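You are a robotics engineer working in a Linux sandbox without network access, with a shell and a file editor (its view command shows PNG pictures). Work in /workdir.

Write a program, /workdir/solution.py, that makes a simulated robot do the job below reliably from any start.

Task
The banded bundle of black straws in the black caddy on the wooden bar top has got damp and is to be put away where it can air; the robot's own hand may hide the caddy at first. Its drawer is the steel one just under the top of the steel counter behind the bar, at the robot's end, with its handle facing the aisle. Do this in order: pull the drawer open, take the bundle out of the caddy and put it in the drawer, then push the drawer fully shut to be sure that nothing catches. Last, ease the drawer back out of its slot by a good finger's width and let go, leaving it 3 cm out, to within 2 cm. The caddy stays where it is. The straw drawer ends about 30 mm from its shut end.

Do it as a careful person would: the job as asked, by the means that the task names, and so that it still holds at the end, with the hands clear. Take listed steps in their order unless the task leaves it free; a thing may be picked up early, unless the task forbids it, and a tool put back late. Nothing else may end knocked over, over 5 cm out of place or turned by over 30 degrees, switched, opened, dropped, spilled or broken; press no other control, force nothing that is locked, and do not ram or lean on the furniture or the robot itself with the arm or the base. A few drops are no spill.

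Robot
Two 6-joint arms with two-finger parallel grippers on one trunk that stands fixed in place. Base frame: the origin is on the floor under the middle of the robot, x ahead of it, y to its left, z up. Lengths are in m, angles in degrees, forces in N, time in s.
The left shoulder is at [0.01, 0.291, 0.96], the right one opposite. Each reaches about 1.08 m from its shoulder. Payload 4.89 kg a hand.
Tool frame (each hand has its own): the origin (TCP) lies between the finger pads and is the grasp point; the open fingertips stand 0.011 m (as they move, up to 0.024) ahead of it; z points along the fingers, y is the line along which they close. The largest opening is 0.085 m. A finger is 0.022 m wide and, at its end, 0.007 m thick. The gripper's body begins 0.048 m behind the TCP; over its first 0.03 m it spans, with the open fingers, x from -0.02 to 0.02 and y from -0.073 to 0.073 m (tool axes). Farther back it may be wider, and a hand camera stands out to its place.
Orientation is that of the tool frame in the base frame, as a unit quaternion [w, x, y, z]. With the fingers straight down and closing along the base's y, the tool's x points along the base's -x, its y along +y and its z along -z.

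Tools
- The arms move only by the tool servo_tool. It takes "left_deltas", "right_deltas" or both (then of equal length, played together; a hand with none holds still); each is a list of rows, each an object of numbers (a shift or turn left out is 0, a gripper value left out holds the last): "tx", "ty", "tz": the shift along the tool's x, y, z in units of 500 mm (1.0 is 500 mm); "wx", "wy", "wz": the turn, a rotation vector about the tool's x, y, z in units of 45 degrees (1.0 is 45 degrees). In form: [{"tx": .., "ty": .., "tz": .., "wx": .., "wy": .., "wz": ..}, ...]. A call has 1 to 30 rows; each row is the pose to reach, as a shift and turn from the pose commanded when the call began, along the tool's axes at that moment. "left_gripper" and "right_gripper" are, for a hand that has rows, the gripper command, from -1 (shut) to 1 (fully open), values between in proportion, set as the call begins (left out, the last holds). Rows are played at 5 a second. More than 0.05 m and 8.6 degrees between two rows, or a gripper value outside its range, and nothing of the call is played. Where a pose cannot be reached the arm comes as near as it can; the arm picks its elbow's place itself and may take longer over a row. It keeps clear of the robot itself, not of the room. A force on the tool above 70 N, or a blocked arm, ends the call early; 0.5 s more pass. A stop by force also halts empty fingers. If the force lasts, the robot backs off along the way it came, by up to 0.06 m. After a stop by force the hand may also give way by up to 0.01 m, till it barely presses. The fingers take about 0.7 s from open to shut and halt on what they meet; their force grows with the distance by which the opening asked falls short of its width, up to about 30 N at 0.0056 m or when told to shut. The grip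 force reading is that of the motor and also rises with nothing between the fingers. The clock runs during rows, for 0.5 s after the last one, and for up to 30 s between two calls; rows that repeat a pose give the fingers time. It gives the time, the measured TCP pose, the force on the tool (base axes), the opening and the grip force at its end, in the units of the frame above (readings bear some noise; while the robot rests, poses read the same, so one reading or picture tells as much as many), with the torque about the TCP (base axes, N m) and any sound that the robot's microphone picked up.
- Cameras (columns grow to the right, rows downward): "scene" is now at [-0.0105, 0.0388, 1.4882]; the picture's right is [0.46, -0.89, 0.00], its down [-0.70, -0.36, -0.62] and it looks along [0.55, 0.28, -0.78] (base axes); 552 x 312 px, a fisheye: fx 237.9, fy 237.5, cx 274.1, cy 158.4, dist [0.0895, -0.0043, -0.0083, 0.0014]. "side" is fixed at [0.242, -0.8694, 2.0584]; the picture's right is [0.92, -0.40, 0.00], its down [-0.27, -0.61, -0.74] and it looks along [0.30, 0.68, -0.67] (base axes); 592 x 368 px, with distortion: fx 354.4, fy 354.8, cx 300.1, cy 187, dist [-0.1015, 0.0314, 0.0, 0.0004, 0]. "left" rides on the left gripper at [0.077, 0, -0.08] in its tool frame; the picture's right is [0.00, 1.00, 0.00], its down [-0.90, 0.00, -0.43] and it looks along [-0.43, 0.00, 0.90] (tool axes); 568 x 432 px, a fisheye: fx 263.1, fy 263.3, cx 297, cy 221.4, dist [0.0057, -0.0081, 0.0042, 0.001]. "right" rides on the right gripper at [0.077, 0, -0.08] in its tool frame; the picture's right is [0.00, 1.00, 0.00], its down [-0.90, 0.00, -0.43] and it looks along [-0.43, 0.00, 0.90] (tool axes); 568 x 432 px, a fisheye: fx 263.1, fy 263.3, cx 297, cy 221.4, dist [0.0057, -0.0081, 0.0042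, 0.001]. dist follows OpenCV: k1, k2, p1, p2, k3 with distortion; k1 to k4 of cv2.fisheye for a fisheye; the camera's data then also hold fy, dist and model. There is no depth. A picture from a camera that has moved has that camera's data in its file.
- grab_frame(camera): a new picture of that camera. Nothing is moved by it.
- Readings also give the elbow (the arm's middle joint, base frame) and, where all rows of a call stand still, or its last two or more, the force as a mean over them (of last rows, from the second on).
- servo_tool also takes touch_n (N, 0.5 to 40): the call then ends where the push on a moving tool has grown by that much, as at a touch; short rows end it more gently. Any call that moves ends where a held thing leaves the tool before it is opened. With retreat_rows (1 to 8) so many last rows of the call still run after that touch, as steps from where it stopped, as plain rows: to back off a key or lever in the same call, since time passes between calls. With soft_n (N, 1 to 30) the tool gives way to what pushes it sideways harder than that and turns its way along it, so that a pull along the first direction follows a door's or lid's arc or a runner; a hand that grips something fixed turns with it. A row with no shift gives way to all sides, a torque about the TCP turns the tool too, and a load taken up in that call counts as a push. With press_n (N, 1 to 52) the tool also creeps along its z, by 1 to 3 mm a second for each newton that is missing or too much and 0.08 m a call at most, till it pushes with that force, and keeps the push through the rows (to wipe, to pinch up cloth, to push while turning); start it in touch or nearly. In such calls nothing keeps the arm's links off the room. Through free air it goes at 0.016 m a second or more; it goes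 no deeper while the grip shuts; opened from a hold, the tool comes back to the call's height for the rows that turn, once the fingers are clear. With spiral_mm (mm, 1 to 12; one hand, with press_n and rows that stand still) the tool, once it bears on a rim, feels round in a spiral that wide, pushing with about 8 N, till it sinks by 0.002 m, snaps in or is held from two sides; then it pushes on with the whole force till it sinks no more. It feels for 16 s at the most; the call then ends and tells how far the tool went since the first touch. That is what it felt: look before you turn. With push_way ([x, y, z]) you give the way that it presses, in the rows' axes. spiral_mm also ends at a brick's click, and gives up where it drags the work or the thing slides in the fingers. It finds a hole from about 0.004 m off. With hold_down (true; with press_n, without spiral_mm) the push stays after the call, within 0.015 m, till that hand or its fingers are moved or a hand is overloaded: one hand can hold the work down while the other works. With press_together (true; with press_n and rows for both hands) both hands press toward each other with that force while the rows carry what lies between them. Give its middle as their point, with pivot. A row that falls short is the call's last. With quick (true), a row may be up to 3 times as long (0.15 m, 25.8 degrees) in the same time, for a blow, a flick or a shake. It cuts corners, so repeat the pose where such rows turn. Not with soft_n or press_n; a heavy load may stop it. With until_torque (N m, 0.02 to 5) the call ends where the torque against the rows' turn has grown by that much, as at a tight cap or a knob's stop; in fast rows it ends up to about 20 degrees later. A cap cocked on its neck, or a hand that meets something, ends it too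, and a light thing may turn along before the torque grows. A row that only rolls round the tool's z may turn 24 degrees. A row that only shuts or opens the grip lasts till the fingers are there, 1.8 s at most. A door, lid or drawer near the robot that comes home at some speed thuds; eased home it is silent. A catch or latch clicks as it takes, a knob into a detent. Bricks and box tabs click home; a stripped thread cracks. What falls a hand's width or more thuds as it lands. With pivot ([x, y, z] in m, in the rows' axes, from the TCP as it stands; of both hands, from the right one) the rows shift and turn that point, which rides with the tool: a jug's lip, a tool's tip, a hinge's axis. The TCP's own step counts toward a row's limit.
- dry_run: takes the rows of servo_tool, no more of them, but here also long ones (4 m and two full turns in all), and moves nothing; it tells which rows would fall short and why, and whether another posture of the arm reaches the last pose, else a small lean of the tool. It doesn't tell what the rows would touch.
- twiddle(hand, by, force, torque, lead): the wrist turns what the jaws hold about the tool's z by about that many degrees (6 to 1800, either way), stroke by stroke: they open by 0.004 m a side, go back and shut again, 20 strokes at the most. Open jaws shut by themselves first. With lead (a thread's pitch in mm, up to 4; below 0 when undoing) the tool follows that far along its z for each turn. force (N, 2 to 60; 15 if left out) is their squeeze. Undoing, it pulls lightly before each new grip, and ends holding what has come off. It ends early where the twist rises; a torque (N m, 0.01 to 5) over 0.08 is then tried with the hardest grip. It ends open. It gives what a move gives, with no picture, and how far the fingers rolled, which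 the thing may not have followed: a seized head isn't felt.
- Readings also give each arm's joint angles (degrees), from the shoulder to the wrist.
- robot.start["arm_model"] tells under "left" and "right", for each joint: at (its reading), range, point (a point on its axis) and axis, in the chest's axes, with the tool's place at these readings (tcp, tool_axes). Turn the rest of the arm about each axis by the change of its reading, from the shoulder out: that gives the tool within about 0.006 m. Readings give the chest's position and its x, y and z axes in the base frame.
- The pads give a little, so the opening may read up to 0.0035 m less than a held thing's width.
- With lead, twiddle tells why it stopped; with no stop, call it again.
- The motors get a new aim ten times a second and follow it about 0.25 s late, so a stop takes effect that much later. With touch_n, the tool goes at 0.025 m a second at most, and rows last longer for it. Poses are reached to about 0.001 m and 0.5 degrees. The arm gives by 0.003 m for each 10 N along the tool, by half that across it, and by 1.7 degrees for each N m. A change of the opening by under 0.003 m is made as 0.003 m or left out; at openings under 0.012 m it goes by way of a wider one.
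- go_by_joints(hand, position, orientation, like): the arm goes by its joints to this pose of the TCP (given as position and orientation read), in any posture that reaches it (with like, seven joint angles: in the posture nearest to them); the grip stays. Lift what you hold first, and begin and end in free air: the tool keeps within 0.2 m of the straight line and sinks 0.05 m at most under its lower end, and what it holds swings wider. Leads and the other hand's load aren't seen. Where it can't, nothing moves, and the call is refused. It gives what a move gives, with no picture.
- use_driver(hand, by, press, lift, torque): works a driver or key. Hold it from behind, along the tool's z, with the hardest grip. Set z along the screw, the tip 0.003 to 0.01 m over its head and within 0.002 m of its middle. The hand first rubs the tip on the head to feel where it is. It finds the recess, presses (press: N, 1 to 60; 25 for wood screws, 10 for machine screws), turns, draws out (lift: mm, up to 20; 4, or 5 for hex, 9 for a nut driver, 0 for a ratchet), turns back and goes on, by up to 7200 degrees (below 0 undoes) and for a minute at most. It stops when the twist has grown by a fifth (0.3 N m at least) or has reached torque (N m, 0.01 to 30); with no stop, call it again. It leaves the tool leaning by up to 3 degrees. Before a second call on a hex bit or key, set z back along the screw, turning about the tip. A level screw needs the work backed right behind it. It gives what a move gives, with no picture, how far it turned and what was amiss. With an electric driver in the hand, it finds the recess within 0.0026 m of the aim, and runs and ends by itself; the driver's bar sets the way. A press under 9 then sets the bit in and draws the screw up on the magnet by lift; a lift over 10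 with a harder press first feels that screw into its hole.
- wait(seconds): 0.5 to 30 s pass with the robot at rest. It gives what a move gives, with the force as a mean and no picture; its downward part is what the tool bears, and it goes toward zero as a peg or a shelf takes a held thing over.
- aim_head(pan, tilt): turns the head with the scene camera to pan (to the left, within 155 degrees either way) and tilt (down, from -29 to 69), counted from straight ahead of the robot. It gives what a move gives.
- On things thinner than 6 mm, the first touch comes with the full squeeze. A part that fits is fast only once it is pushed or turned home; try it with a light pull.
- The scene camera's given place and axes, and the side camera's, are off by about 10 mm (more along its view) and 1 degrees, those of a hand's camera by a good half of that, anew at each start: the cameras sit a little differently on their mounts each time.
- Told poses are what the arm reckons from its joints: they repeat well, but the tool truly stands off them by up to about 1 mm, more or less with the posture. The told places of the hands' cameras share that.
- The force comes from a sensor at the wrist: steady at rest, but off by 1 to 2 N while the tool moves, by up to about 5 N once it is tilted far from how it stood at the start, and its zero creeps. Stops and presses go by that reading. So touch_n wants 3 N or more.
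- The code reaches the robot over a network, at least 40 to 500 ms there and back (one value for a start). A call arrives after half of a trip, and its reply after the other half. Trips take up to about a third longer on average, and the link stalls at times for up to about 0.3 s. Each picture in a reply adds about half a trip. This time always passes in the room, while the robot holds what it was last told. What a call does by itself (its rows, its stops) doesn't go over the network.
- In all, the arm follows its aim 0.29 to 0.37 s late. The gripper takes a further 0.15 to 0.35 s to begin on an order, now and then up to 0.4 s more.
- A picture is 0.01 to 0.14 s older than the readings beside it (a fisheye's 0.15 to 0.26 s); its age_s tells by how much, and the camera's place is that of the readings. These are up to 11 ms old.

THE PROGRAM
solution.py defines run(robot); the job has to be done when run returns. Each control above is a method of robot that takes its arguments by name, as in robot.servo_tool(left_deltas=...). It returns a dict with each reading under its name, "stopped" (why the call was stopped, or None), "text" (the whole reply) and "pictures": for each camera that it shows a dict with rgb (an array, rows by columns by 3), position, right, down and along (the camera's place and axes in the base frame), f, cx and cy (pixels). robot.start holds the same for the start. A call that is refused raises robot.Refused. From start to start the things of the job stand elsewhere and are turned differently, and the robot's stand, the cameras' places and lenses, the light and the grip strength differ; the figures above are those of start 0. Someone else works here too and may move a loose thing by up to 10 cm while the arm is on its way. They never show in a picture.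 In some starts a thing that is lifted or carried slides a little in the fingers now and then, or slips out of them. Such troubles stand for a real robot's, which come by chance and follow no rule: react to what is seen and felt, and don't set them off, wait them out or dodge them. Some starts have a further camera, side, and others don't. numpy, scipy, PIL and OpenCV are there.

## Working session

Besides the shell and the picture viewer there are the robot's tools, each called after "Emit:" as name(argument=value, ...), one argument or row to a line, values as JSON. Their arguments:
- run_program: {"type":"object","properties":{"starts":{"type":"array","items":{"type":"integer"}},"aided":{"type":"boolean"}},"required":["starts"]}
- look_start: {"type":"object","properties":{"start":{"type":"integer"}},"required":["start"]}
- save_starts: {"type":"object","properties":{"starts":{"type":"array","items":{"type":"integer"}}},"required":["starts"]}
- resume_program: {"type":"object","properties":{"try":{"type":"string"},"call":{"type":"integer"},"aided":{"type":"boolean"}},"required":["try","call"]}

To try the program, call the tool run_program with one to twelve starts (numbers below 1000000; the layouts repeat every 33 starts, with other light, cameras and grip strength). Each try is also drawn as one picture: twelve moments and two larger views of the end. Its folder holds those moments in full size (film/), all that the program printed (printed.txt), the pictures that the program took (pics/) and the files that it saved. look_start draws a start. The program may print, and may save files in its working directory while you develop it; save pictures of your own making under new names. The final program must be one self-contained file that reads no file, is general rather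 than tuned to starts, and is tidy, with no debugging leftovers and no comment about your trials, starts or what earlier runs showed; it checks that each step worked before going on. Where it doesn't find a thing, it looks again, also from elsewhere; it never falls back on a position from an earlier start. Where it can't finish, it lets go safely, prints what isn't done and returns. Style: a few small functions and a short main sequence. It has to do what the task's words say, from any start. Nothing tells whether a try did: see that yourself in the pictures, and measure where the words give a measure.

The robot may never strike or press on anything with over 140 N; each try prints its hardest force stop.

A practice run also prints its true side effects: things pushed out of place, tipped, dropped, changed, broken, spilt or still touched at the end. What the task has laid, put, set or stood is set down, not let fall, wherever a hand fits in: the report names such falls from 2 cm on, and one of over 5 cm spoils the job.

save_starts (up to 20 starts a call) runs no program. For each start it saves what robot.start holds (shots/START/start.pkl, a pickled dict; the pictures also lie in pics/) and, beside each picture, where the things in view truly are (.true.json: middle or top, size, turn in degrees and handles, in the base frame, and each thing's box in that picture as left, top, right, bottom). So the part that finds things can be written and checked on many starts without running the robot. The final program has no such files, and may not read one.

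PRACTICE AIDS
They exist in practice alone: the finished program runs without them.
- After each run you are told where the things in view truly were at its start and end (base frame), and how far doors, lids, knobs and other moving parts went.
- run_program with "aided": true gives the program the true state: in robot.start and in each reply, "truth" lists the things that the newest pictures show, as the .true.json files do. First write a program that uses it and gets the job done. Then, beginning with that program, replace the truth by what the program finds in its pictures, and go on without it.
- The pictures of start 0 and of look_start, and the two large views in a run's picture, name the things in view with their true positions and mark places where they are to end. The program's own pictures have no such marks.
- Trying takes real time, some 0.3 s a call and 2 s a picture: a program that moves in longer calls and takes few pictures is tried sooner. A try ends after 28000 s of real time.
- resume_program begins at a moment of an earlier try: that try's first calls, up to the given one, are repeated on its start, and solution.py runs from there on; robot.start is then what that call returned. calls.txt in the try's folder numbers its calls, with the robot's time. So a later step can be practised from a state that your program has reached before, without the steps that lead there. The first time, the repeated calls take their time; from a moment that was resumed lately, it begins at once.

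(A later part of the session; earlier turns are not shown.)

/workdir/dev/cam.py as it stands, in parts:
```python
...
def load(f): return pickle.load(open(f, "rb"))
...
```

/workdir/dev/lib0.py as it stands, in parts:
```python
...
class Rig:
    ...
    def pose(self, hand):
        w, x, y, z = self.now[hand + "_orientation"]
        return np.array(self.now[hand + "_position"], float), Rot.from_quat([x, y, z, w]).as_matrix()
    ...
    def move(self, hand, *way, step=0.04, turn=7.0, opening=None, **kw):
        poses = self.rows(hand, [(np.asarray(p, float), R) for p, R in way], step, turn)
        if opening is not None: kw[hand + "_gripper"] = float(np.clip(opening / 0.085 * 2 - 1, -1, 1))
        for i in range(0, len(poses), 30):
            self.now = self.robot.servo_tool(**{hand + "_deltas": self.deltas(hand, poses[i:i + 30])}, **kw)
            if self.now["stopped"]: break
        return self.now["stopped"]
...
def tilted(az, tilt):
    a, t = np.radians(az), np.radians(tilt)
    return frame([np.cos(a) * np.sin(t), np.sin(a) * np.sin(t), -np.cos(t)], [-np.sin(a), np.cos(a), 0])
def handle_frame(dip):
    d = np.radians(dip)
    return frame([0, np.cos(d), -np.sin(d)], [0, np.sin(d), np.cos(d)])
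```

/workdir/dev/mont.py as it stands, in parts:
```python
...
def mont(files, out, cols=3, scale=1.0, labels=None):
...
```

```bash
cd /workdir/dev; cat > e6.py <<'EOF'
def run(robot):
    g = Rig(robot)
    p, R = g.pose("left")
    def st(): n = g.now; return f"op {n['left_opening']:.4f} gf {n['left_gripper_force']} {n.get('heard','')} {(n['stopped'] or '')[30:50]}"
    for o in (0.0402, 0.0398, 0.0394, 0.039, 0.0386, 0.0382, 0.0378, 0.0374, 0.037, 0.0365, 0.036, 0.035):
        g.move("left", *[(p, R)] * 5, opening=o + 0.0035); f0 = np.array(g.now["left_force"])
        g.move("left", *[(p, R)] * 5, opening=o); a = st()
        g.move("left", (p - 0.003 * Z, R), *[(p - 0.003 * Z, R)] * 3, step=0.001)
        print(o, a, "|", st(), "dFz", np.round(g.now["left_force"][2] - f0[2], 1))
EOF
cat lib0.py e6.py > ../solution.py
```

```text
(no output)
```

Emit:
resume_program(
  try="runs/007_start9",
  call=30,
)

```text
start 9: the program ran to its end; ended at 115 s after 36 calls; force stops 0; side effects: straws broken; straws is still touched; underbar units drawer00 is still touched; picture: runs/008_start9/film.png
truly, at the start (base frame, m): straw drawer middle [0.67, 0.032, 0.755], slid to 0.0 (shut 0.0, open 0.36); banded straw bundle middle [0.939, 0.503, 1.209], turned -179.0 degrees
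truly, at the end (base frame, m): straw drawer middle [0.67, -0.319, 0.755], slid to 0.3516 (shut 0.0, open 0.36); banded straw bundle middle [0.939, 0.504, 1.209], turned -179.0 degrees; straw drawer top [0.67, -0.237, 0.72], turned 0.0 degrees; straw caddy middle [0.962, 0.525, 1.157], turned 180.0 degrees; tea light middle [0.64, -0.373, 0.727], turned -176.0 degrees; tea light middle [0.701, -0.371, 0.727], turned -178.0 degrees; tea light middle [0.76, -0.373, 0.727], turned -180.0 degrees; tea light middle [0.58, -0.371, 0.727], turned 172.0 degrees; tea light middle [0.82, -0.371, 0.727], turned -176.0 degrees; tea light middle [0.7, -0.282, 0.727], turned -178.0 degrees; tea light middle [0.64, -0.282, 0.727], turned -177.0 degrees; tea light middle [0.76, -0.283, 0.727], turned -173.0 degrees; tea light middle [0.58, -0.281, 0.727], turned -177.0 degrees; tea light middle [0.82, -0.282, 0.727], turned 179.0 degrees
truly, parts that move: straw drawer slides from 0 (shut) to 360 (open) mm: 0 at the start, 0 to 351.6 on the way, 351.6 at the end; glasswasher program dial turns from 0 (shut) to 240 (open) degrees: 0 at the start, 0 to 0 on the way, 0 at the end; cleaning cupboard door turns from 0 (shut) to 100 (open) degrees: 0 at the start, 0 to 0 on the way, 0 at the end
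0.0402 op 0.0399 gf 0.0   | op 0.0399 gf 0.1   dFz 0.6
0.0398 op 0.0399 gf 0.1   | op 0.0399 gf 0.0   dFz 0.2
0.0394 op 0.0399 gf 0.1   | op 0.0399 gf 0.1   dFz -0.3
0.039 op 0.0393 gf 0.3   | op 0.0393 gf 0.2   dFz 0.6
0.0386 op 0.0393 gf 0.3   | op 0.0393 gf 0.2   dFz 0.3
0.0382 op 0.0393 gf 2.0   | op 0.0393 gf 2.4   dFz 1.9
0.0378 op 0.0393 gf 3.6   | op 0.0393 gf 3.7   dFz 3.0
0.0374 op 0.0380 gf 0.1 crack the held thing left  | op 0.0380 gf 0.0   dFz 0.7
0.037 op 0.0370 gf 0.1   | op 0.0370 gf 0.0   dFz 0.4
0.0365 op 0.0370 gf 0.1   | op 0.0370 gf 0.0   dFz 0.6
0.036 op 0.0360 gf 0.2   | op 0.0360 gf 0.1   dFz 0.3
0.035 op 0.0356 gf 1.7   | op 0.0356 gf 1.9   dFz 2.1
```

```bash
cd /workdir/dev; cat > e6.py <<'EOF'
def run(robot):
    g = Rig(robot)
    p, R = g.pose("left")
    def st(): n = g.now; return f"{n['left_opening']:.4f}/{n['left_gripper_force']} {n.get('heard','')}{(n['stopped'] or '')[30:40]}"
    def go(o):
        g.move("left", *[(p, R)] * 5, opening=o); print(f"{o:.4f}>{st()}", end=" | "); return "heard" in g.now
    for a, b in ((0.0405, 0.0385),(0.0405, 0.0395), (0.0389, 0.0358), (0.0389, 0.0358), (0.0386, 0.0355), (0.0382, 0.0351), (0.0378, 0.0347), (0.0386, 0.034), (0.0386, 0.033), (0.0386, 0.032)):
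        if go(0.045) or go(a) or go(b): break
        print()
EOF
cat lib0.py e6.py > ../solution.py
```

```text
(no output)
```

Emit:
resume_program(
  try="runs/007_start9",
  call=30,
)

```text
start 9: the program ran to its end; ended at 102 s after 30 calls; force stops 0; side effects: straws is still touched; underbar units drawer00 is still touched; picture: runs/009_start9/film.png
truly, at the start (base frame, m): straw drawer middle [0.67, 0.032, 0.755], slid to 0.0 (shut 0.0, open 0.36); banded straw bundle middle [0.939, 0.503, 1.209], turned -179.0 degrees
truly, at the end (base frame, m): straw drawer middle [0.67, -0.319, 0.755], slid to 0.3516 (shut 0.0, open 0.36); banded straw bundle middle [0.939, 0.503, 1.209], turned -177.0 degrees; straw drawer top [0.67, -0.237, 0.72], turned 0.0 degrees; straw caddy middle [0.962, 0.525, 1.157], turned 180.0 degrees; tea light middle [0.64, -0.373, 0.727], turned -176.0 degrees; tea light middle [0.701, -0.371, 0.727], turned -178.0 degrees; tea light middle [0.76, -0.373, 0.727], turned -180.0 degrees; tea light middle [0.58, -0.371, 0.727], turned 172.0 degrees; tea light middle [0.521, -0.371, 0.727], turned 179.0 degrees; tea light middle [0.82, -0.371, 0.727], turned -176.0 degrees; tea light middle [0.7, -0.282, 0.727], turned -178.0 degrees; tea light middle [0.64, -0.282, 0.727], turned -177.0 degrees; tea light middle [0.76, -0.283, 0.727], turned -173.0 degrees; tea light middle [0.58, -0.281, 0.727], turned -177.0 degrees; tea light middle [0.82, -0.282, 0.727], turned 179.0 degrees; tea light middle [0.52, -0.282, 0.727], turned -180.0 degrees
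truly, parts that move: straw drawer slides from 0 (shut) to 360 (open) mm: 0 at the start, 0 to 351.6 on the way, 351.6 at the end
0.0450>0.0452/0.1  | 0.0405>0.0403/0.0  | 0.0385>0.0403/0.1  | 
0.0450>0.0452/0.0  | 0.0405>0.0403/0.0  | 0.0395>0.0403/0.1  | 
0.0450>0.0452/0.0  | 0.0389>0.0393/0.4  | 0.0358>0.0383/11.8  | 
0.0450>0.0452/0.1  | 0.0389>0.0393/0.0  | 0.0358>0.0389/9.9  | 
0.0450>0.0455/0.1  | 0.0386>0.0393/1.0  | 0.0355>0.0383/13.9  | 
0.0450>0.0452/0.1  | 0.0382>0.0393/2.3  | 0.0351>0.0383/14.4  | 
0.0450>0.0452/0.2  | 0.0378>0.0393/1.7  | 0.0347>0.0383/18.2  | 
0.0450>0.0449/0.1  | 0.0386>0.0393/0.3  | 0.0340>0.0373/14.7  | 
0.0450>0.0449/0.1  | 0.0386>0.0389/0.0  | 0.0330>0.0370/14.4  | 
0.0450>0.0455/0.0  | 0.0386>0.0383/0.0  | 0.0320>0.0363/21.3  |
```

```bash
cd /workdir/dev; cat > vis.py <<'EOF'
import numpy as np, cv2
X, Y, Z = np.eye(3)
def unit(v):
    v = np.asarray(v, float)
    return v / np.linalg.norm(v, axis=-1, keepdims=True)

def prep(pic):
    pic["shade"] = cv2.GaussianBlur(np.log(pic["rgb"].mean(2, dtype=np.float32) + 12), (0, 0), 0.7)
    return pic

def shade(pic, points):
    d = points - pic["position"]
    x, y, z = d @ pic["right"], d @ pic["down"], d @ pic["along"]
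    r = np.hypot(x, y) + 1e-9
    angle = np.arctan2(r, z)
    scale = angle * np.polyval([*pic["dist"][::-1], 1], angle ** 2) / r
    u, v = pic["cx"] + pic["f"] * scale * x, pic["cy"] + pic["fy"] * scale * y
    from scipy.ndimage import map_coordinates
    seen = map_coordinates(pic["shade"], [v, u], order=1, cval=np.nan)
    return np.where((angle < 1.05) & (scale * y < 0.15), seen, np.nan)

ALONG = np.array([-1.35, -1.15, *np.linspace(-0.88, 0.88, 7), 1.15, 1.35])
ACROSS = np.array([-1.9, -0.6, 0, 0.6, 1.9])
def rod_score(pics, middle, axis, length, radius, sign):
    total = 0
    axis = np.broadcast_to(axis, middle.shape)
    line = middle[:, None] + ALONG[:, None] * length / 2 * axis[:, None]
    for pic in pics:
        side = unit(np.cross(axis, middle - pic["position"]))
        v = sign * shade(pic, line[:, :, None] + ACROSS[:, None] * radius * side[:, None, None])
        ridge = np.nan_to_num(v[..., 1:4].mean(-1) - np.maximum(v[..., 0], v[..., 4]))
        ridge = np.tanh(ridge / 0.7)
        inside = np.abs(ALONG) < 1
        total = total + ridge[:, inside].mean(1) - ridge[:, ~inside].clip(0).mean(1)
    return total / len(pics)

def search(score, centre, span, step, rounds=3):
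    centre, span, step = (np.array(v, float) for v in (centre, span, step))
    for _ in range(rounds):
        axes = [c + s * np.arange(-n, n + 1) for c, s, n in zip(centre, step, np.round(span / step))]
        grid = np.stack(np.meshgrid(*axes), -1).reshape(-1, len(axes))
        scores = np.concatenate([score(part) for part in np.array_split(grid, len(grid) // 10000 + 1)])
        centre = grid[scores.argmax()]
        span, step = np.minimum(span, step), step / 2
    return centre, scores.max()

def level(yaw):
    a = np.radians(yaw)
    return np.stack([np.cos(a), np.sin(a), 0 * a], -1)
EOF
cat > t1.py <<'EOF'
from vis import *; import glob, pickle, time
np.set_printoptions(precision=1, suppress=True)
def L(d, tag):
    f = sorted(glob.glob(f'{d}/v*_{tag}.pkl'))[-1]; x = pickle.load(open(f, 'rb')); return prep(x['pic']), {t['name'] + ('' if 'centre' in t else '_'): t for t in x['truth']}
for d in sorted(glob.glob('../runs/007_*')):
    (a, T), (b, _), (c, _), (e, _) = [L(d, t) for t in ('farA', 'farB', 'nearA', 'nearB')]
    h = np.array(T['straw drawer']['handles'][0]); t0 = time.time()
    hs = lambda pics: (lambda g: rod_score(pics, g[:, :3], level(g[:, 3]), 0.137, 0.005, 1))
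    f, s = search(hs([a, b]), [0.65, 0, 0.776, 0], [0.3, 0.3, 0.02, 0], [0.015, 0.005, 0.005, 1])
    n, s2 = search(hs([c, e]), f, [0.02, 0.03, 0.02, 4], [0.005, 0.003, 0.003, 2])
    print(d[-7:], 'H far', (f[:3] - h) * 1000, round(s, 2), 'near', (n[:3] - h) * 1000, n[3], round(s2, 2), round(time.time() - t0, 1), end=' | ')
    (a, T), (b, _), (c, _), (e, _), (p, _) = [L(d, t) for t in ('survA', 'survB', 'midA', 'midB', 'pre')]
    bb = np.array(T['banded straw bundle']['centre']); cc = bb + [0.024, 0.021, -0.052]
    f, s = search(lambda g: rod_score([a, b], g, Z, 0.11, 0.05, -1), h + [0.25, 0.66, 0.381], [0.4, 0.2, 0], [0.01, 0.01, 1])
    bs = lambda pics: (lambda g: rod_score(pics, g[:, :3], unit(np.c_[g[:, 3:], np.ones(len(g))]), 0.1, 0.017, -1))
    n0, s0 = search(bs([a, b]), [f[0], f[1], 1.262, 0, 0], [0.07, 0.07, 0, 0, 0], [0.005, 0.005, 1, 0.1, 0.1])
    n, s2 = search(bs([c, e]), n0, [0.04, 0.04, 0, 0.3, 0.3], [0.005, 0.005, 1, 0.1, 0.1])
    n3, s3 = search(bs([c, e, p]), n, [0.01, 0.01, 0, 0.1, 0.1], [0.002, 0.002, 1, 0.05, 0.05])
    print('C', (f - cc)[:2] * 1000, round(s, 2), 'B', (n0[:2] - bb[:2]) * 1000, round(s0, 2), (n[:2] - bb[:2]) * 1000, n[3:] * 57, round(s2, 2), (n3[:2] - bb[:2]) * 1000, n3[3:] * 57, round(s3, 2))
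EOF
python3 t1.py
```

```text
_start1 H far [8.8 5.5 2.5] 0.85 near [ 5.  -2.   4.8] -1.5 0.67 1.4 | C [-55.5 -34.5] 0.49 B [ 2.2 -4.7] 0.45 [12.2  6.5] [-15.7 -15.7] 0.71 [9.8 2. ] [-12.8  -9.3] 0.64
start10 H far [-6.2  6.7  2.5] 0.81 near [-11.2   1.5   6.2] 0.0 0.71 0.9 | C [-59.  -34.5] 0.52 B [-20.   -3.5] 0.54 [5. 9.] [ -7.1 -17.1] 0.63 [7.5 7. ] [-12.1 -13.5] 0.56
_start2 H far [-3.7  1.8  5. ] 0.88 near [-12.5   0.3   8. ] -3.5 0.73 0.8 | C [-71.5 -47. ] 0.55 B [  0. -16.] 0.48 [ 8.8 -4.7] [-20.  -17.1] 0.64 [16.3 -5.7] [-22.1 -12.1] 0.55
_start3 H far [ 2.5 -2.   0. ] 0.74 near [-8.8  2.5  2.3] 0.5 0.67 0.8 | C [-66. -32.] 0.54 B [-3.2 -1. ] 0.37 [-2.  12.8] [-10.   -7.1] 0.61 [ 1.  12.8] [-12.1  -6.4] 0.61
_start4 H far [ 1.3 -7.   2.5] 0.78 near [-3.7  9.5 -2.7] -1.0 0.66 0.9 | C [-63. -39.] 0.33 B [-16.5  -3. ] 0.44 [-6.5  9.5] [ -8.6 -10. ] 0.74 [-7.   7.5] [-7.8 -6.4] 0.64
_start5 H far [-12.5   1.8   5. ] 0.71 near [-11.2   1.8   5. ] -2.0 0.63 0.8 | C [-58.  -39.5] 0.6 B [ 27.3 -13.5] 0.34 [ 8.5 -1. ] [-14.2  -4.3] 0.75 [ 8.5 -3. ] [-9.3 -1.4] 0.7
_start6 H far [12.5  1.8  2.5] 0.8 near [ 5.  -0.5  2.5] 0.5 0.65 0.8 | C [37.  47.5] 0.37 B [-10.3   7.3] 0.41 [9.7 3.5] [-11.4 -12.8] 0.74 [11.2  4.5] [-12.8 -12.8] 0.69
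_start7 H far [-6.2 -7.  -7.5] 0.81 near [-6.2 -0.2 -3. ] 0.0 0.72 0.8 | C [-70.5 -43. ] 0.59 B [  3.5 -10.7] 0.32 [  7.3 -10.7] [1.4 4.3] 0.57 [  7.8 -11.2] [1.4 5. ] 0.55
_start8 H far [-10.    5.5   3.8] 0.73 near [-13.7   1.8   6. ] -3.0 0.59 0.8 | C [227.   1.] 0.39 B [282.2  59.5] 0.08 [291.   64.5] [-22.8 -11.4] 0.46 [291.   61.5] [-17.1 -12.8] 0.39
_start9 H far [2.5 1.8 2.5] 0.86 near [ 1.2 -0.5  3.2] 0.5 0.69 0.8 | C [-260.5  175.5] 0.31 B [-264.   166.5] 0.1 [-311.5  119. ] [-25.7 -25.7] 0.0 [-324.5  106. ] [-35.6 -35.6] 0.0
```

```bash
cd /workdir/dev; python3 - <<'EOF'
from cam import *; from mont import mont
import glob
ims=[];lab=[]
for s in (8,9,4,3):
    for t in ('survA','survB','midA','midB','pre'):
        ims.append(load(glob.glob(f'../runs/007_start{s}/v*_{t}.pkl')[-1])['pic']['rgb'][20:330,90:490]); lab.append(f'{s} {t}')
mont(ims,'/tmp/a.png',5,0.95,lab)
EOF
```

```text
(no output)
```

View /tmp/a.png

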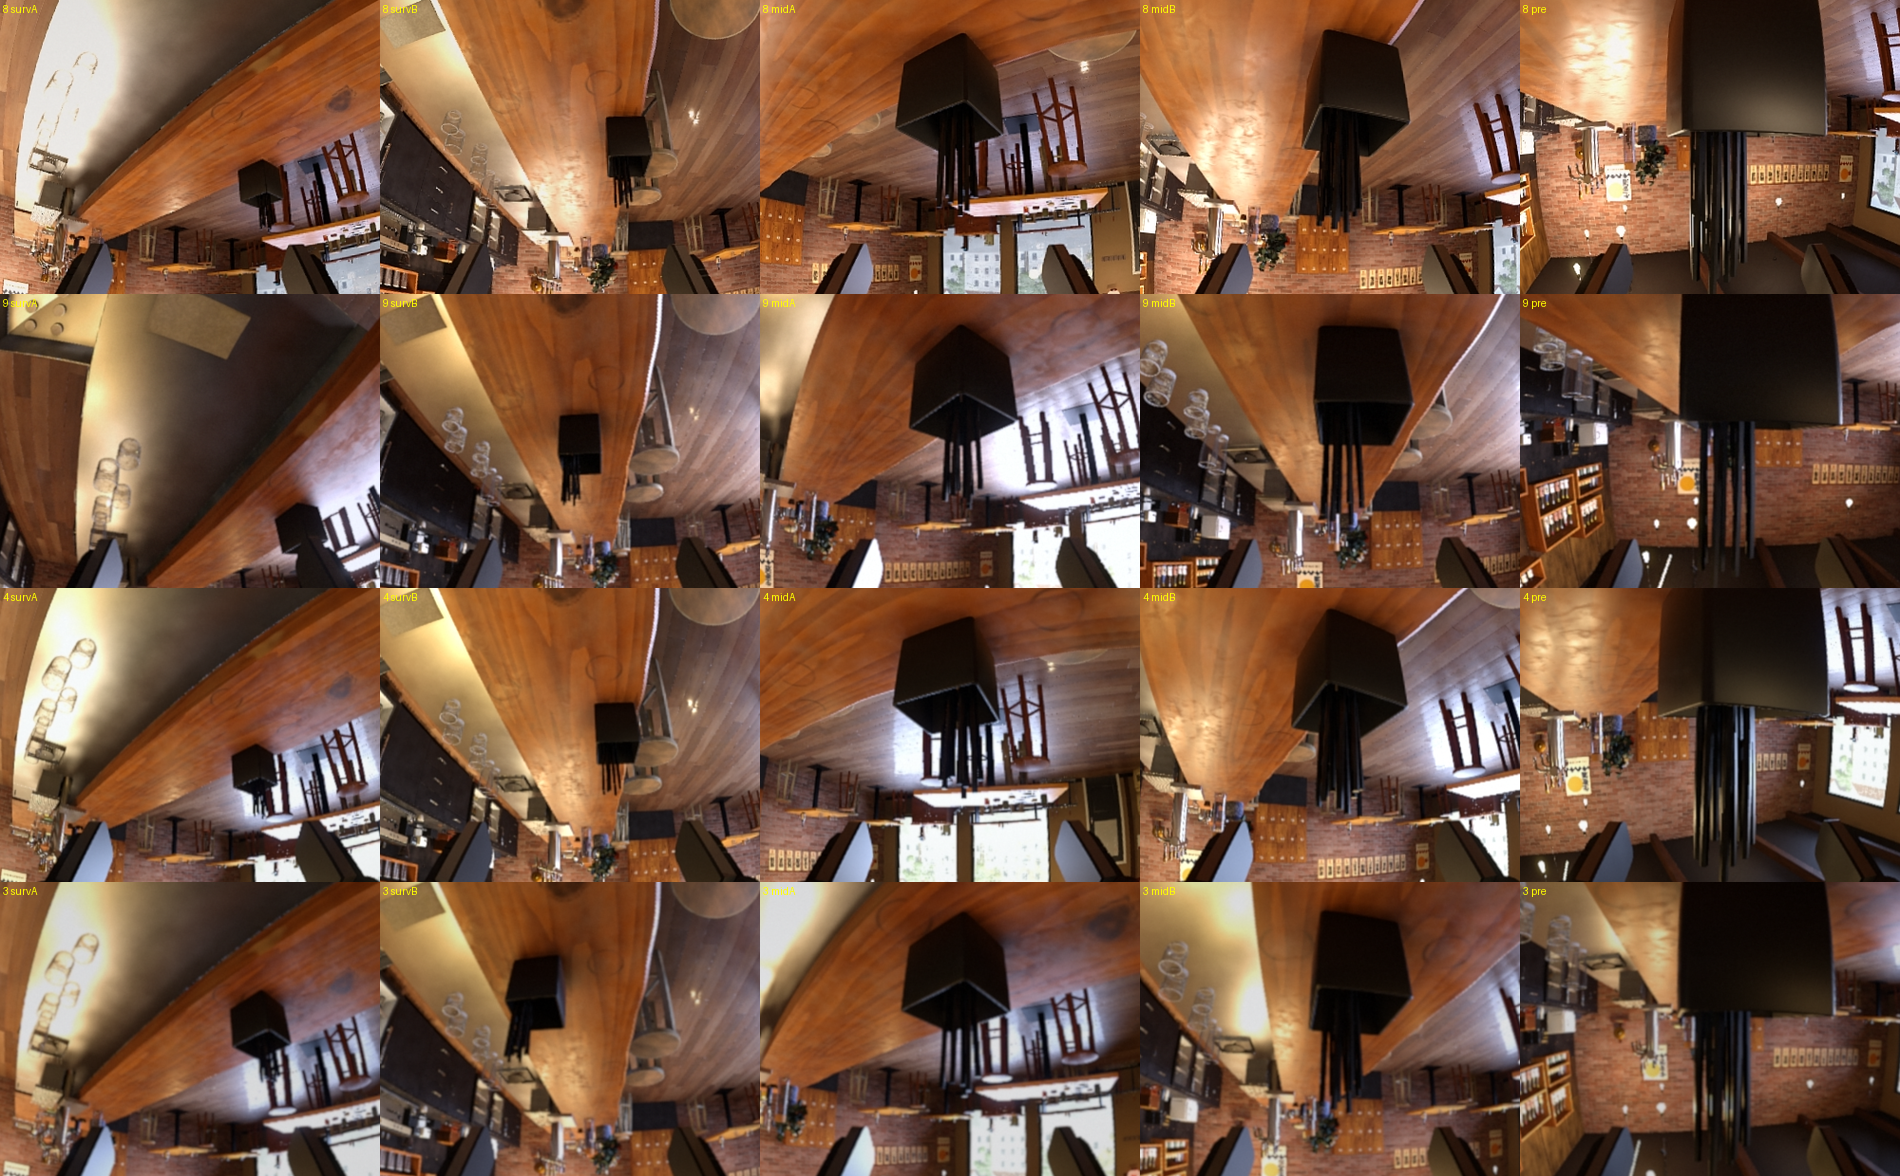

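```bash
cd /workdir/dev; cat > vis.py <<'EOF'
import numpy as np, cv2, itertools
from scipy.ndimage import map_coordinates
X, Y, Z = np.eye(3)
def unit(v):
    v = np.asarray(v, float)
    return v / np.linalg.norm(v, axis=-1, keepdims=True)
def level(yaw):
    a = np.radians(yaw)
    return np.stack([np.cos(a), np.sin(a), 0 * a], -1)

def prep(pic, fill=1, ch=0):
    img = cv2.GaussianBlur(np.log(pic["rgb"][..., ch].astype(np.float32) + 12), (0, 0), 0.7)
    if fill > 1: img = cv2.morphologyEx(img, cv2.MORPH_OPEN, np.ones((1, fill)))
    return dict(pic, shade=img)

def shade(pic, points):
    d = points - pic["position"]
    x, y, z = d @ pic["right"], d @ pic["down"], d @ pic["along"]
    r = np.hypot(x, y) + 1e-9
    angle = np.arctan2(r, z)
    scale = angle * np.polyval([*pic["dist"][::-1], 1], angle ** 2) / r
    u, v = pic["cx"] + pic["f"] * scale * x, pic["cy"] + pic["fy"] * scale * y
    seen = map_coordinates(pic["shade"], [v, u], order=1, cval=np.nan)
    return np.where((angle < 1.05) & (scale * y < 0.15), seen, np.nan)

def step_up(pic, inner, outer):
    return np.tanh(np.nan_to_num(shade(pic, outer) - shade(pic, inner)) / 0.6)

ALONG = np.array([-1.35, -1.15, *np.linspace(-0.88, 0.88, 9), 1.15, 1.35])
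def rod_score(pics, middle, axis, length, radius, blur, sign=1):
    total = 0
    axis = np.broadcast_to(axis, middle.shape)
    line = middle[:, None] + ALONG[:, None] * length / 2 * axis[:, None]
    inside = np.abs(ALONG) < 1
    for pic in pics:
        side = unit(np.cross(axis, middle - pic["position"]))[:, None]
        a, b = (sign * step_up(pic, line + s * (radius - blur), line + s * (radius + blur)) for s in (side, -side))
        both = np.minimum(a, b)
        total = total + (both + (a + b) / 2)[:, inside].mean(1) / 2 - both[:, ~inside].clip(0).mean(1) / 2
    return total / len(pics)

EDGES = np.array([np.roll([t, a, b], k) for t in (-0.7, -0.25, 0.25, 0.7) for a in (-1, 1) for b in (-1, 1) for k in range(3)])
def box_score(pics, middle, yaw, size, blur):
    axes = np.stack([level(yaw), level(yaw + 90), level(yaw) * 0 + Z], 1)
    inner, outer = (middle[:, None] + (EDGES * (np.array(size) / 2 + m)) @ axes for m in (-blur, blur))
    return np.mean([step_up(pic, inner, outer).mean(1) for pic in pics], 0) * 2

def search(score, centre, span, step, rounds=3):
    centre, span, step = (np.array(v, float) for v in (centre, span, step))
    for _ in range(rounds):
        axes = [c + s * np.arange(-n, n + 1) for c, s, n in zip(centre, step, np.round(span / step))]
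        grid = np.stack(np.meshgrid(*axes), -1).reshape(-1, len(axes))
        scores = np.concatenate([score(part) for part in np.array_split(grid, len(grid) // 10000 + 1)])
        centre = grid[scores.argmax()]
        span, step = np.minimum(span, step), step / 2
    return centre, scores.max()
EOF
cat > t1.py <<'EOF'
from vis import *; import glob, pickle, time
np.set_printoptions(precision=0, suppress=True)
def L(d, tag, **k):
    f = sorted(glob.glob(f'{d}/v*_{tag}.pkl'))[-1]; x = pickle.load(open(f, 'rb')); return prep(x['pic'], **k), {t['name'] + ('' if 'centre' in t else '_'): t for t in x['truth']}
S = (0.102, 0.102, 0.114)
for d in sorted(glob.glob('../runs/007_*')):
    (a, T), (b, _), (c, T2), (e, _), (p, _) = [L(d, t) for t in ('survA', 'survB', 'midA', 'midB', 'pre')]
    if d.endswith('t1'): print(T2['straw caddy'])
    h = np.array(T['straw drawer']['handles'][0]) + [0, 0.352, 0]
    bb = np.array(T['banded straw bundle']['centre']); cc = bb + [0.024, 0.021, -0.052]
    print(d[-7:], end=' ')
    for pics in ([a, b], [b]):
        f, s = search(lambda g: box_score(pics, g[:, :3], g[:, 3], S, 0.012), [*(h[:2] + [0.25, 0.66]), 1.157, 0], [0.45, 0.2, 0, 30], [0.012, 0.012, 1, 30], 2)
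        print('C', (f[:3] - cc)[:2] * 1000, f[3], round(s, 2), end=' ')
    f, s = search(lambda g: box_score([c, e], g[:, :3], g[:, 3], S, 0.004), f, [0.03, 0.03, 0, 30], [0.004, 0.004, 1, 10])
    print('fine', (f[:3] - cc)[:2] * 1000, f[3], round(s, 2), end=' | ')
    (c, T2), (e, _), (p, _) = [L(d, t, fill=9) for t in ('midA', 'midB', 'pre')]
    bs = lambda pics, bl: (lambda g: rod_score(pics, g[:, :3], unit(np.c_[g[:, 3:], np.ones(len(g))]), 0.09, 0.019, bl) - 0.3 * np.hypot(g[:, 3], g[:, 4]))
    n, s2 = search(bs([c, e], 0.008), [f[0], f[1], 1.262, 0, 0], [0.06, 0.06, 0, 0.3, 0.3], [0.006, 0.006, 1, 0.1, 0.1], 1)
    n, s2 = search(bs([c, e], 0.004), n, [0.012, 0.012, 0, 0.1, 0.1], [0.002, 0.002, 1, 0.05, 0.05])
    n3, s3 = search(bs([c, e, p], 0.004), n, [0.01, 0.01, 0, 0.1, 0.1], [0.002, 0.002, 1, 0.05, 0.05])
    print('B', (n[:2] - bb[:2]) * 1000, n[3:] * 57, round(s2, 2), (n3[:2] - bb[:2]) * 1000, n3[3:] * 57, round(s3, 2))
EOF
python3 t1.py
```

```text
{'name': 'straw caddy', 'centre': [0.697, 0.65, 1.157], 'size': [0.11, 0.1, 0.115], 'yaw': 180.0, 'tilt': 0, 'foot_top_z': [1.1, 1.215]}
_start1 C [ 14. -12.] -30.0 1.41 C [-22.  -6.] -15.0 1.62 fine [-2.  4.] 0.0 1.09 | B [3. 6.] [-3.  1.] 0.75 [3. 5.] [-4. -2.] 0.71
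start10 C [-29.  -0.] 0.0 1.41 C [-23.   6.] -15.0 1.67 fine [-12.   7.] 0.0 1.19 | B [-1.  8.] [-2. -1.] 0.79 [-1.  8.] [-0.  2.] 0.76
_start2 C [ 2. -6.] -15.0 1.34 C [-46.  -6.] -15.0 1.65 fine [-8. -6.] -7.5 0.97 | B [ 2. -5.] [-3.  0.] 0.72 [ 5. -4.] [-1.  1.] 0.71
_start3 C [-27.  -1.] -15.0 1.53 C [-21.  -1.] -15.0 1.66 fine [-6.  5.] 2.5 1.13 | B [3. 6.] [-6. -1.] 0.68 [3. 7.] [-6. -1.] 0.69
_start4 C [11. -4.] 0.0 1.39 C [-25.   8.] 0.0 1.63 fine [-7.  3.] 0.0 1.0 | B [32. 18.] [ 6. -2.] 0.6 [32. 18.] [ 6. -2.] 0.5
_start5 C [-34.  -1.] -15.0 1.23 C [-22.  -7.] -15.0 1.7 fine [-13.   2.] -2.5 1.11 | B [-0.  2.] [-4. -2.] 0.79 [1. 3.] [-4. -3.] 0.73
_start6 C [-19.   5.] 15.0 1.47 C [-19.   5.] 15.0 1.67 fine [-3. -3.] 10.0 1.08 | B [2. 5.] [-4. -6.] 0.63 [ 1. -1.] [-6. -1.] 0.61
_start7 C [-22.  -7.] -15.0 1.47 C [-22. -13.] -15.0 1.64 fine [-2. -5.] 0.0 1.09 | B [4. 0.] [-3.  0.] 0.61 [ 1. -0.] [0. 0.] 0.66
_start8 C [-19.   2.] 15.0 1.36 C [-19.   2.] 15.0 1.62 fine [-1.  5.] 0.0 1.05 | B [4. 6.] [-4.  1.] 0.68 [4. 5.] [-3.  1.] 0.7
_start9 C [-19.   3.] 0.0 1.15 C [-7.  3.] 0.0 1.7 fine [-6.  5.] -5.0 1.19 | B [-0.  7.] [-2.  2.] 0.78 [-0.  7.] [-2.  2.] 0.76
```

```bash
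cd /workdir/dev; cat > main.py <<'EOF'
"""Put the straw bundle away in the bar's drawer and leave the drawer 3 cm out."""
import cv2
import numpy as np
from scipy.ndimage import map_coordinates
from scipy.spatial.transform import Rotation

X, Y, Z = np.eye(3)
LEFT_BASE = np.array([0.06, 0.42, 0.96])

HANDLE_Z, DRAWER_Z, COUNTER_Z, BAR_Z = 0.776, 0.72, 0.88, 1.10
HANDLE_LENGTH, HANDLE_RADIUS = 0.137, 0.005
CADDY_SIZE = np.array([0.11, 0.10, 0.115])
BUNDLE_LENGTH, BUNDLE_RADIUS = 0.21, 0.019
WIDE_OPEN, AJAR = 0.352, 0.03


class Stuck(Exception):
    """A step of the job cannot be done."""


def unit(v):
    return v / np.linalg.norm(v, axis=-1, keepdims=True)


def level(yaw):
    a = np.radians(yaw)
    return np.stack([np.cos(a), np.sin(a), 0 * a], -1)


def bearing(v):
    return np.degrees(np.arctan2(v[1], v[0]))


def turn(axes, angles):
    return Rotation.from_euler(axes, angles, degrees=True).as_matrix()


def aim(yaw, tilt, roll=0):
    return turn("ZYZ", [yaw, 180 - tilt, roll])


class Hand:
    def __init__(self, robot, side):
        self.robot, self.side, self.reply = robot, side, robot.start

    def read(self, name):
        return self.reply[f"{self.side}_{name}"]

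    @property
    def place(self):
        return np.array(self.read("position"))

    @property
    def axes(self):
        return Rotation.from_quat(np.roll(self.read("orientation"), -1)).as_matrix()

    def play(self, poses, **options):
        for first in range(0, len(poses), 30):
            place, back = self.place, self.axes.T
            rows = [np.r_[back @ (p - place) / 0.5, Rotation.from_matrix(back @ r).as_rotvec(degrees=True) / 45]
                    for p, r in poses[first:first + 30]]
            rows = [dict(zip(("tx", "ty", "tz", "wx", "wy", "wz"), row.tolist())) for row in rows]
            self.reply = self.robot.servo_tool(**{f"{self.side}_deltas": rows}, **options)
            if self.reply["stopped"]:
                return False
        return True

    def move(self, *way, step=0.035, **options):
        poses = [(self.place, self.axes)]
        for place, axes in way:
            p, r = poses[-1]
            spin = Rotation.from_matrix(r.T @ axes).as_rotvec()
            count = int(max(np.linalg.norm(place - p) / step, np.linalg.norm(spin) / 0.12)) + 1
            poses += [(p + s * (place - p), r @ Rotation.from_rotvec(s * spin).as_matrix())
                      for s in np.arange(1, count + 1) / count]
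        return self.play(poses[1:], **options)

    def shift(self, by, **options):
        return self.move((self.place + by, self.axes), **options)

    def grip(self, opening, **options):
        options[f"{self.side}_gripper"] = float(np.clip(opening / 0.085 * 2 - 1, -1, 1))
        self.play([(self.place, self.axes)] * 5, **options)

    def look(self):
        return self.robot.grab_frame(camera=self.side)["pictures"][self.side]

    def look_at(self, target, distance, axes):
        self.move((target - distance * axes[:, 2], axes))
        return self.look()


def shaded(picture, colour, fill=1):
    image = cv2.GaussianBlur(np.log(picture["rgb"][..., colour].astype(np.float32) + 12), (0, 0), 0.7)
    return dict(picture, shade=cv2.morphologyEx(image, cv2.MORPH_OPEN, np.ones((fill, fill))))


def shade(view, points):
    x, y, z = ((points - view["position"]) @ view[axis] for axis in ("right", "down", "along"))
    r = np.hypot(x, y) + 1e-9
    angle = np.arctan2(r, z)
    scale = angle * np.polyval([*view["dist"][::-1], 1], angle ** 2) / r
    pixels = [view["cy"] + view["fy"] * scale * y, view["cx"] + view["f"] * scale * x]
    values = map_coordinates(view["shade"], pixels, order=1, cval=np.nan)
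    return np.where((angle < 1.05) & (scale * y < 0.15), values, np.nan)


def contrast(view, inner, outer):
    return np.tanh(np.nan_to_num(shade(view, outer) - shade(view, inner)) / 0.6)


def rod_score(view, middle, axis, length, radius, blur, sign=1):
    along = np.array([-1.35, -1.15, *np.linspace(-0.88, 0.88, 9), 1.15, 1.35])
    line = middle[:, None] + along[:, None] * length / 2 * axis[:, None]
    side = unit(np.cross(axis, middle - view["position"]))[:, None]
    a, b = (sign * contrast(view, line + s * (radius - blur), line + s * (radius + blur)) for s in (side, -side))
    both, within = np.minimum(a, b), np.abs(along) < 1
    return ((both + (a + b) / 2)[:, within].mean(1) - both[:, ~within].clip(0).mean(1)) / 2


def box_score(view, middle, yaw, size, blur):
    edges = np.array([np.roll([t, a, b], k) for t in (-0.7, -0.25, 0.25, 0.7)
                      for a in (-1, 1) for b in (-1, 1) for k in range(3)])
    axes = np.stack([level(yaw), level(yaw + 90), np.broadcast_to(Z, middle.shape)], 1)
    inner, outer = (middle[:, None] + (edges * (size / 2 + m)) @ axes for m in (-blur, blur))
    return contrast(view, inner, outer).mean(1)


def fit(score, views, centre, span, step, rounds=3):
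    centre, span, step = (np.array(v, float) for v in (centre, span, step))
    for _ in range(rounds):
        ticks = [c + s * np.arange(-n, n + 1) for c, s, n in zip(centre, step, np.round(span / step))]
        grid = np.stack(np.meshgrid(*ticks), -1).reshape(-1, len(ticks))
        parts = np.array_split(grid, len(grid) // 10000 + 1)
        scores = np.array([np.concatenate([score(view, part) for part in parts]) for view in views])
        best = scores.sum(0).argmax()
        centre, span, step = grid[best], np.minimum(span, step), step / 2
    return centre, scores[:, best]


def handle_axes(yaw, dip):
    return turn("ZXY", [yaw, 90 - dip, 180])


def handle_score(view, g):
    return rod_score(view, g[:, :3], level(g[:, 3]), HANDLE_LENGTH, HANDLE_RADIUS, 0.005, -1)


def find_handle(hand):
    views = []
    for place, dip in (([0.58, -0.42, 1.2], 50), ([0.68, -0.45, 0.98], 25), ([0.5, -0.35, 1.05], 35), ([0.8, -0.35, 1.1], 45)):
        views.append(shaded(hand.look_at(np.array(place), 0, handle_axes(0, dip)), 2))
        if len(views) > 1:
            handle, scores = fit(handle_score, views[-2:], [0.65, 0, HANDLE_Z, 0], [0.3, 0.3, 0.02, 0], [0.015, 0.005, 0.005, 1])
            note("far", handle, scores)
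            if scores.min() > 0.35:
                return handle
    raise Stuck("the drawer's handle was not found")


def measure_handle(hand, guess):
    beyond = guess[:3] + 0.035 * level(guess[3])
    views = [shaded(hand.look_at(beyond, distance, handle_axes(guess[3], dip)), 2) for distance, dip in ((0.15, 15), (0.1, 45))]
    handle, scores = fit(handle_score, views, guess, [0.025, 0.04, 0.015, 8], [0.005, 0.003, 0.003, 4])
    note("near", handle, scores)
    if scores.min() < 0.35:
        raise Stuck("the drawer's handle was not seen from close by")
    return handle


def holds_handle(hand):
    return 0.005 < hand.read("opening") < 0.016


def take_handle(hand, handle):
    axes = handle_axes(handle[3], 35)
    ahead = axes[:, 2]
    hand.grip(0.038)
    hand.move((handle[:3] - 0.08 * ahead, axes), (handle[:3] - 0.03 * ahead, axes))
    hand.shift(0.05 * ahead, touch_n=5)
    hand.shift(-0.004 * ahead)
    hand.grip(0, soft_n=3)
    if not holds_handle(hand):
        raise Stuck("no grip on the handle")


class Counter:
    def __init__(self, shut, opened):
        self.inward = unit((shut - opened) * [1, 1, 0])
        self.shut, self.yaw = shut, bearing(self.inward) - 90
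        self.out = (shut - opened) @ self.inward

    def at(self, along, inward, z):
        return self.shut * [1, 1, 0] + along * level(self.yaw) + inward * self.inward + z * Z


def open_drawer(hand, handle):
    take_handle(hand, handle)
    shut, outward = hand.place, level(handle[3] - 90)
    hand.shift(0.03 * outward, step=0.004)
    hand.shift((WIDE_OPEN - (hand.place - shut) @ outward) * outward, step=0.015, soft_n=6)
    counter = Counter(shut, hand.place)
    if not holds_handle(hand) or counter.out < WIDE_OPEN - 0.02:
        raise Stuck("the drawer did not open")
    return counter


def caddy_score(blur):
    return lambda view, g: box_score(view, g[:, :3], g[:, 3], CADDY_SIZE, blur)


def standing_score(blur):
    def score(view, g):
        axis = unit(np.c_[g[:, 3:], np.ones(len(g))])
        return rod_score(view, g[:, :3], axis, 0.08, BUNDLE_RADIUS, blur) - 0.4 * np.hypot(g[:, 3], g[:, 4])
    return score


def find_caddy(hand, counter):
    view = shaded(hand.look_at(counter.at(-0.15, 0.64, 1.48), 0, aim(counter.yaw, 45)), 0)
    middle = counter.at(0.25, 0.66, BAR_Z + CADDY_SIZE[2] / 2)
    caddy, scores = fit(caddy_score(0.012), [view], [*middle, counter.yaw], [0.45, 0.22, 0, 30], [0.012, 0.012, 1, 30], 1)
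    note("caddy0", caddy, scores)
    caddy, scores = fit(caddy_score(0.005), [view], caddy, [0.05, 0.03, 0, 45], [0.005, 0.005, 1, 15])
    note("caddy1", caddy, scores)
    return caddy


def find_standing(hand, caddy):
    above = np.r_[caddy[:2], 1.26]
    yaw = bearing(above - LEFT_BASE) - 5
    pictures = [hand.look_at(above, distance, aim(yaw + side, tilt)) for distance, side, tilt in ((0.19, -20, 55), (0.14, 35, 72), (0.13, 0, 75))]
    caddy, scores = fit(caddy_score(0.005), [shaded(p, 0) for p in pictures], caddy, [0.03, 0.03, 0, 30], [0.004, 0.004, 1, 10])
    note("caddy2", caddy, scores)
    views = [shaded(p, 0, 9) for p in pictures]
    rod, scores = fit(standing_score(0.008), views, [*caddy[:2], 1.257, 0, 0], [0.06, 0.06, 0, 0.4, 0.4], [0.006, 0.006, 1, 0.1, 0.1], 1)
    rod, scores = fit(standing_score(0.004), views, rod, [0.012, 0.012, 0, 0.1, 0.1], [0.002, 0.002, 1, 0.05, 0.05])
    note("rod", rod, scores)
    return rod[:3], unit(np.r_[rod[3:], 1]), yaw


def grip_gently(hand):
    width = 2 * BUNDLE_RADIUS + 0.005
    while width > 0.026:
        asked = width - 0.0009
        hand.grip(asked + 0.005)
        hand.grip(asked)
        width = min(hand.read("opening"), width - 0.0003)
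        if hand.read("gripper_force") > 0.6:
            width = hand.read("opening")
            hand.grip(width + 0.005)
            hand.grip(width - 0.0002)
            hand.grip(width - 0.0033)
            if hand.read("gripper_force") > 3:
                return True
            width = hand.read("opening")
    return False


def holds_bundle(hand):
    return hand.read("gripper_force") > 1.5


def carry(hand, *way, **options):
    hand.move(*way, **options)
    if not holds_bundle(hand):
        raise Stuck("lost")


def run(robot):
    left, right = Hand(robot, "left"), Hand(robot, "right")
    handle = measure_handle(right, find_handle(right))
    counter = open_drawer(right, handle)
    left.look_at(counter.at(-0.12, -0.03, 1.12), 0, aim(counter.yaw - 20, 0))
    left.move((counter.at(-0.17, 0.2, 1.35), aim(counter.yaw, 30)))
    point, axis, yaw = find_standing(left, find_caddy(left, counter))
    axes = aim(yaw, 75)
    left.move((point - 0.08 * axes[:, 2], axes))
    left.move((point - 0.006 * axes[:, 2], axes), step=0.015)
    left.look()
    if not grip_gently(left):
        raise Stuck("no grip")
    try:
        carry(left, (left.place + 0.15 * Z, axes), step=0.015)
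        left.look()
        carry(left, (counter.at(0, 0.33, 1.36), aim(counter.yaw - 10, 70)), step=0.03)
        carry(left, (counter.at(-0.05, 0.22, 1.06), aim(counter.yaw - 10, 20, 60)), step=0.03)
        axes = aim(counter.yaw, 15, 180)
        carry(left, (counter.at(-0.06, 0.15, 0.97), axes), (counter.at(-0.06, -0.045, 0.96), axes), step=0.03)
        left.look()
        carry(left, (counter.at(-0.06, -0.045, 0.78), axes), step=0.02)
    except Stuck:
        robot.wait(seconds=2)
        left.look()
        print("LOST")
        return
    left.shift(-0.05 * Z, touch_n=4)
    left.grip(0.056)
    left.shift(0.25 * Z)
    left.look()
    right.shift((counter.out - 0.02) * counter.inward, step=0.005, touch_n=15)
    right.shift(0.03 * counter.inward, step=0.001, touch_n=20)
    right.shift(-AJAR * counter.inward, step=0.003)
    right.grip(0.03)
    right.shift(-0.08 * right.axes[:, 2], step=0.02)
    now = measure_handle(right, handle - np.r_[AJAR * counter.inward, 0])
    note("out", (handle - now)[:3] @ counter.inward)
EOF
cat > wrap.py <<'EOF'


# ---- development wrapper
import pickle, traceback
_LOG = open("log.txt", "w")
np.set_printoptions(precision=4, suppress=True, linewidth=200)
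def note(*a): print("#", *a, file=_LOG, flush=True)
class _Spy:
    def __init__(s, robot): s.r, s.start, s.Refused, s.n = robot, robot.start, robot.Refused, 0
    def __getattr__(s, name):
        def call(**kw):
            n = getattr(s.r, name)(**kw); s.n += 1
            T = {t["name"]: t for t in n.get("truth", []) if "centre" in t}
            b = T.get("banded straw bundle", {}); d = T.get("straw drawer", {})
            if name == "grab_frame":
                cam = kw["camera"]; pickle.dump(dict(pic=n["pictures"][cam], truth=n.get("truth")), open(f"v{s.n:03d}_{cam}.pkl", "wb"))
                print(s.n, "look", cam, file=_LOG)
            elif name == "dry_run":
                print(s.n, "dry", n["text"][:150].replace("\n", "|"), file=_LOG)
            else:
                h = "right" if "right_deltas" in kw else "left"
                o = {k: round((v + 1) / 2 * 0.085, 4) if "gripper" in k else v for k, v in kw.items() if "deltas" not in k}
                print(s.n, h[0].upper(), f"t={n['clock']:.0f}", len(kw.get(h + "_deltas", [])), str(o).replace("'", "").replace(h + "_gripper", "g") if o else "", f"p={n[h+'_position']} op={n[h+'_opening']} gf={n[h+'_gripper_force']} F={n[h+'_force']} q={n[h+'_joint angles']} B={b.get('centre')} tilt={b.get('tilt')} yaw={b.get('yaw')} dr={d.get('now')}", ("STOP " + n["stopped"][8:90]) if n["stopped"] else "", ("HEARD " + str(n["heard"])) if "heard" in n else "", file=_LOG, flush=True)
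            return n
        return call
_run = run
def run(robot):
    try: _run(_Spy(robot))
    except Exception:
        traceback.print_exc(file=_LOG); print(traceback.format_exc()[-300:])
EOF
python3 - <<'EOF'
import numpy as np
exec(open('main.py').read())
import lib0
print(np.round(handle_axes(0,35)-lib0.handle_frame(35),6), np.round(aim(20,70,30)-lib0.tilted(20,70)@turn('z',30),6))
EOF
cat main.py wrap.py > ../solution.py
```

```text
[[ 0.  0.  0.]
 [ 0. -0. -0.]
 [-0. -0.  0.]] [[ 0.  0.  0.]
 [ 0. -0. -0.]
 [ 0.  0.  0.]]
```

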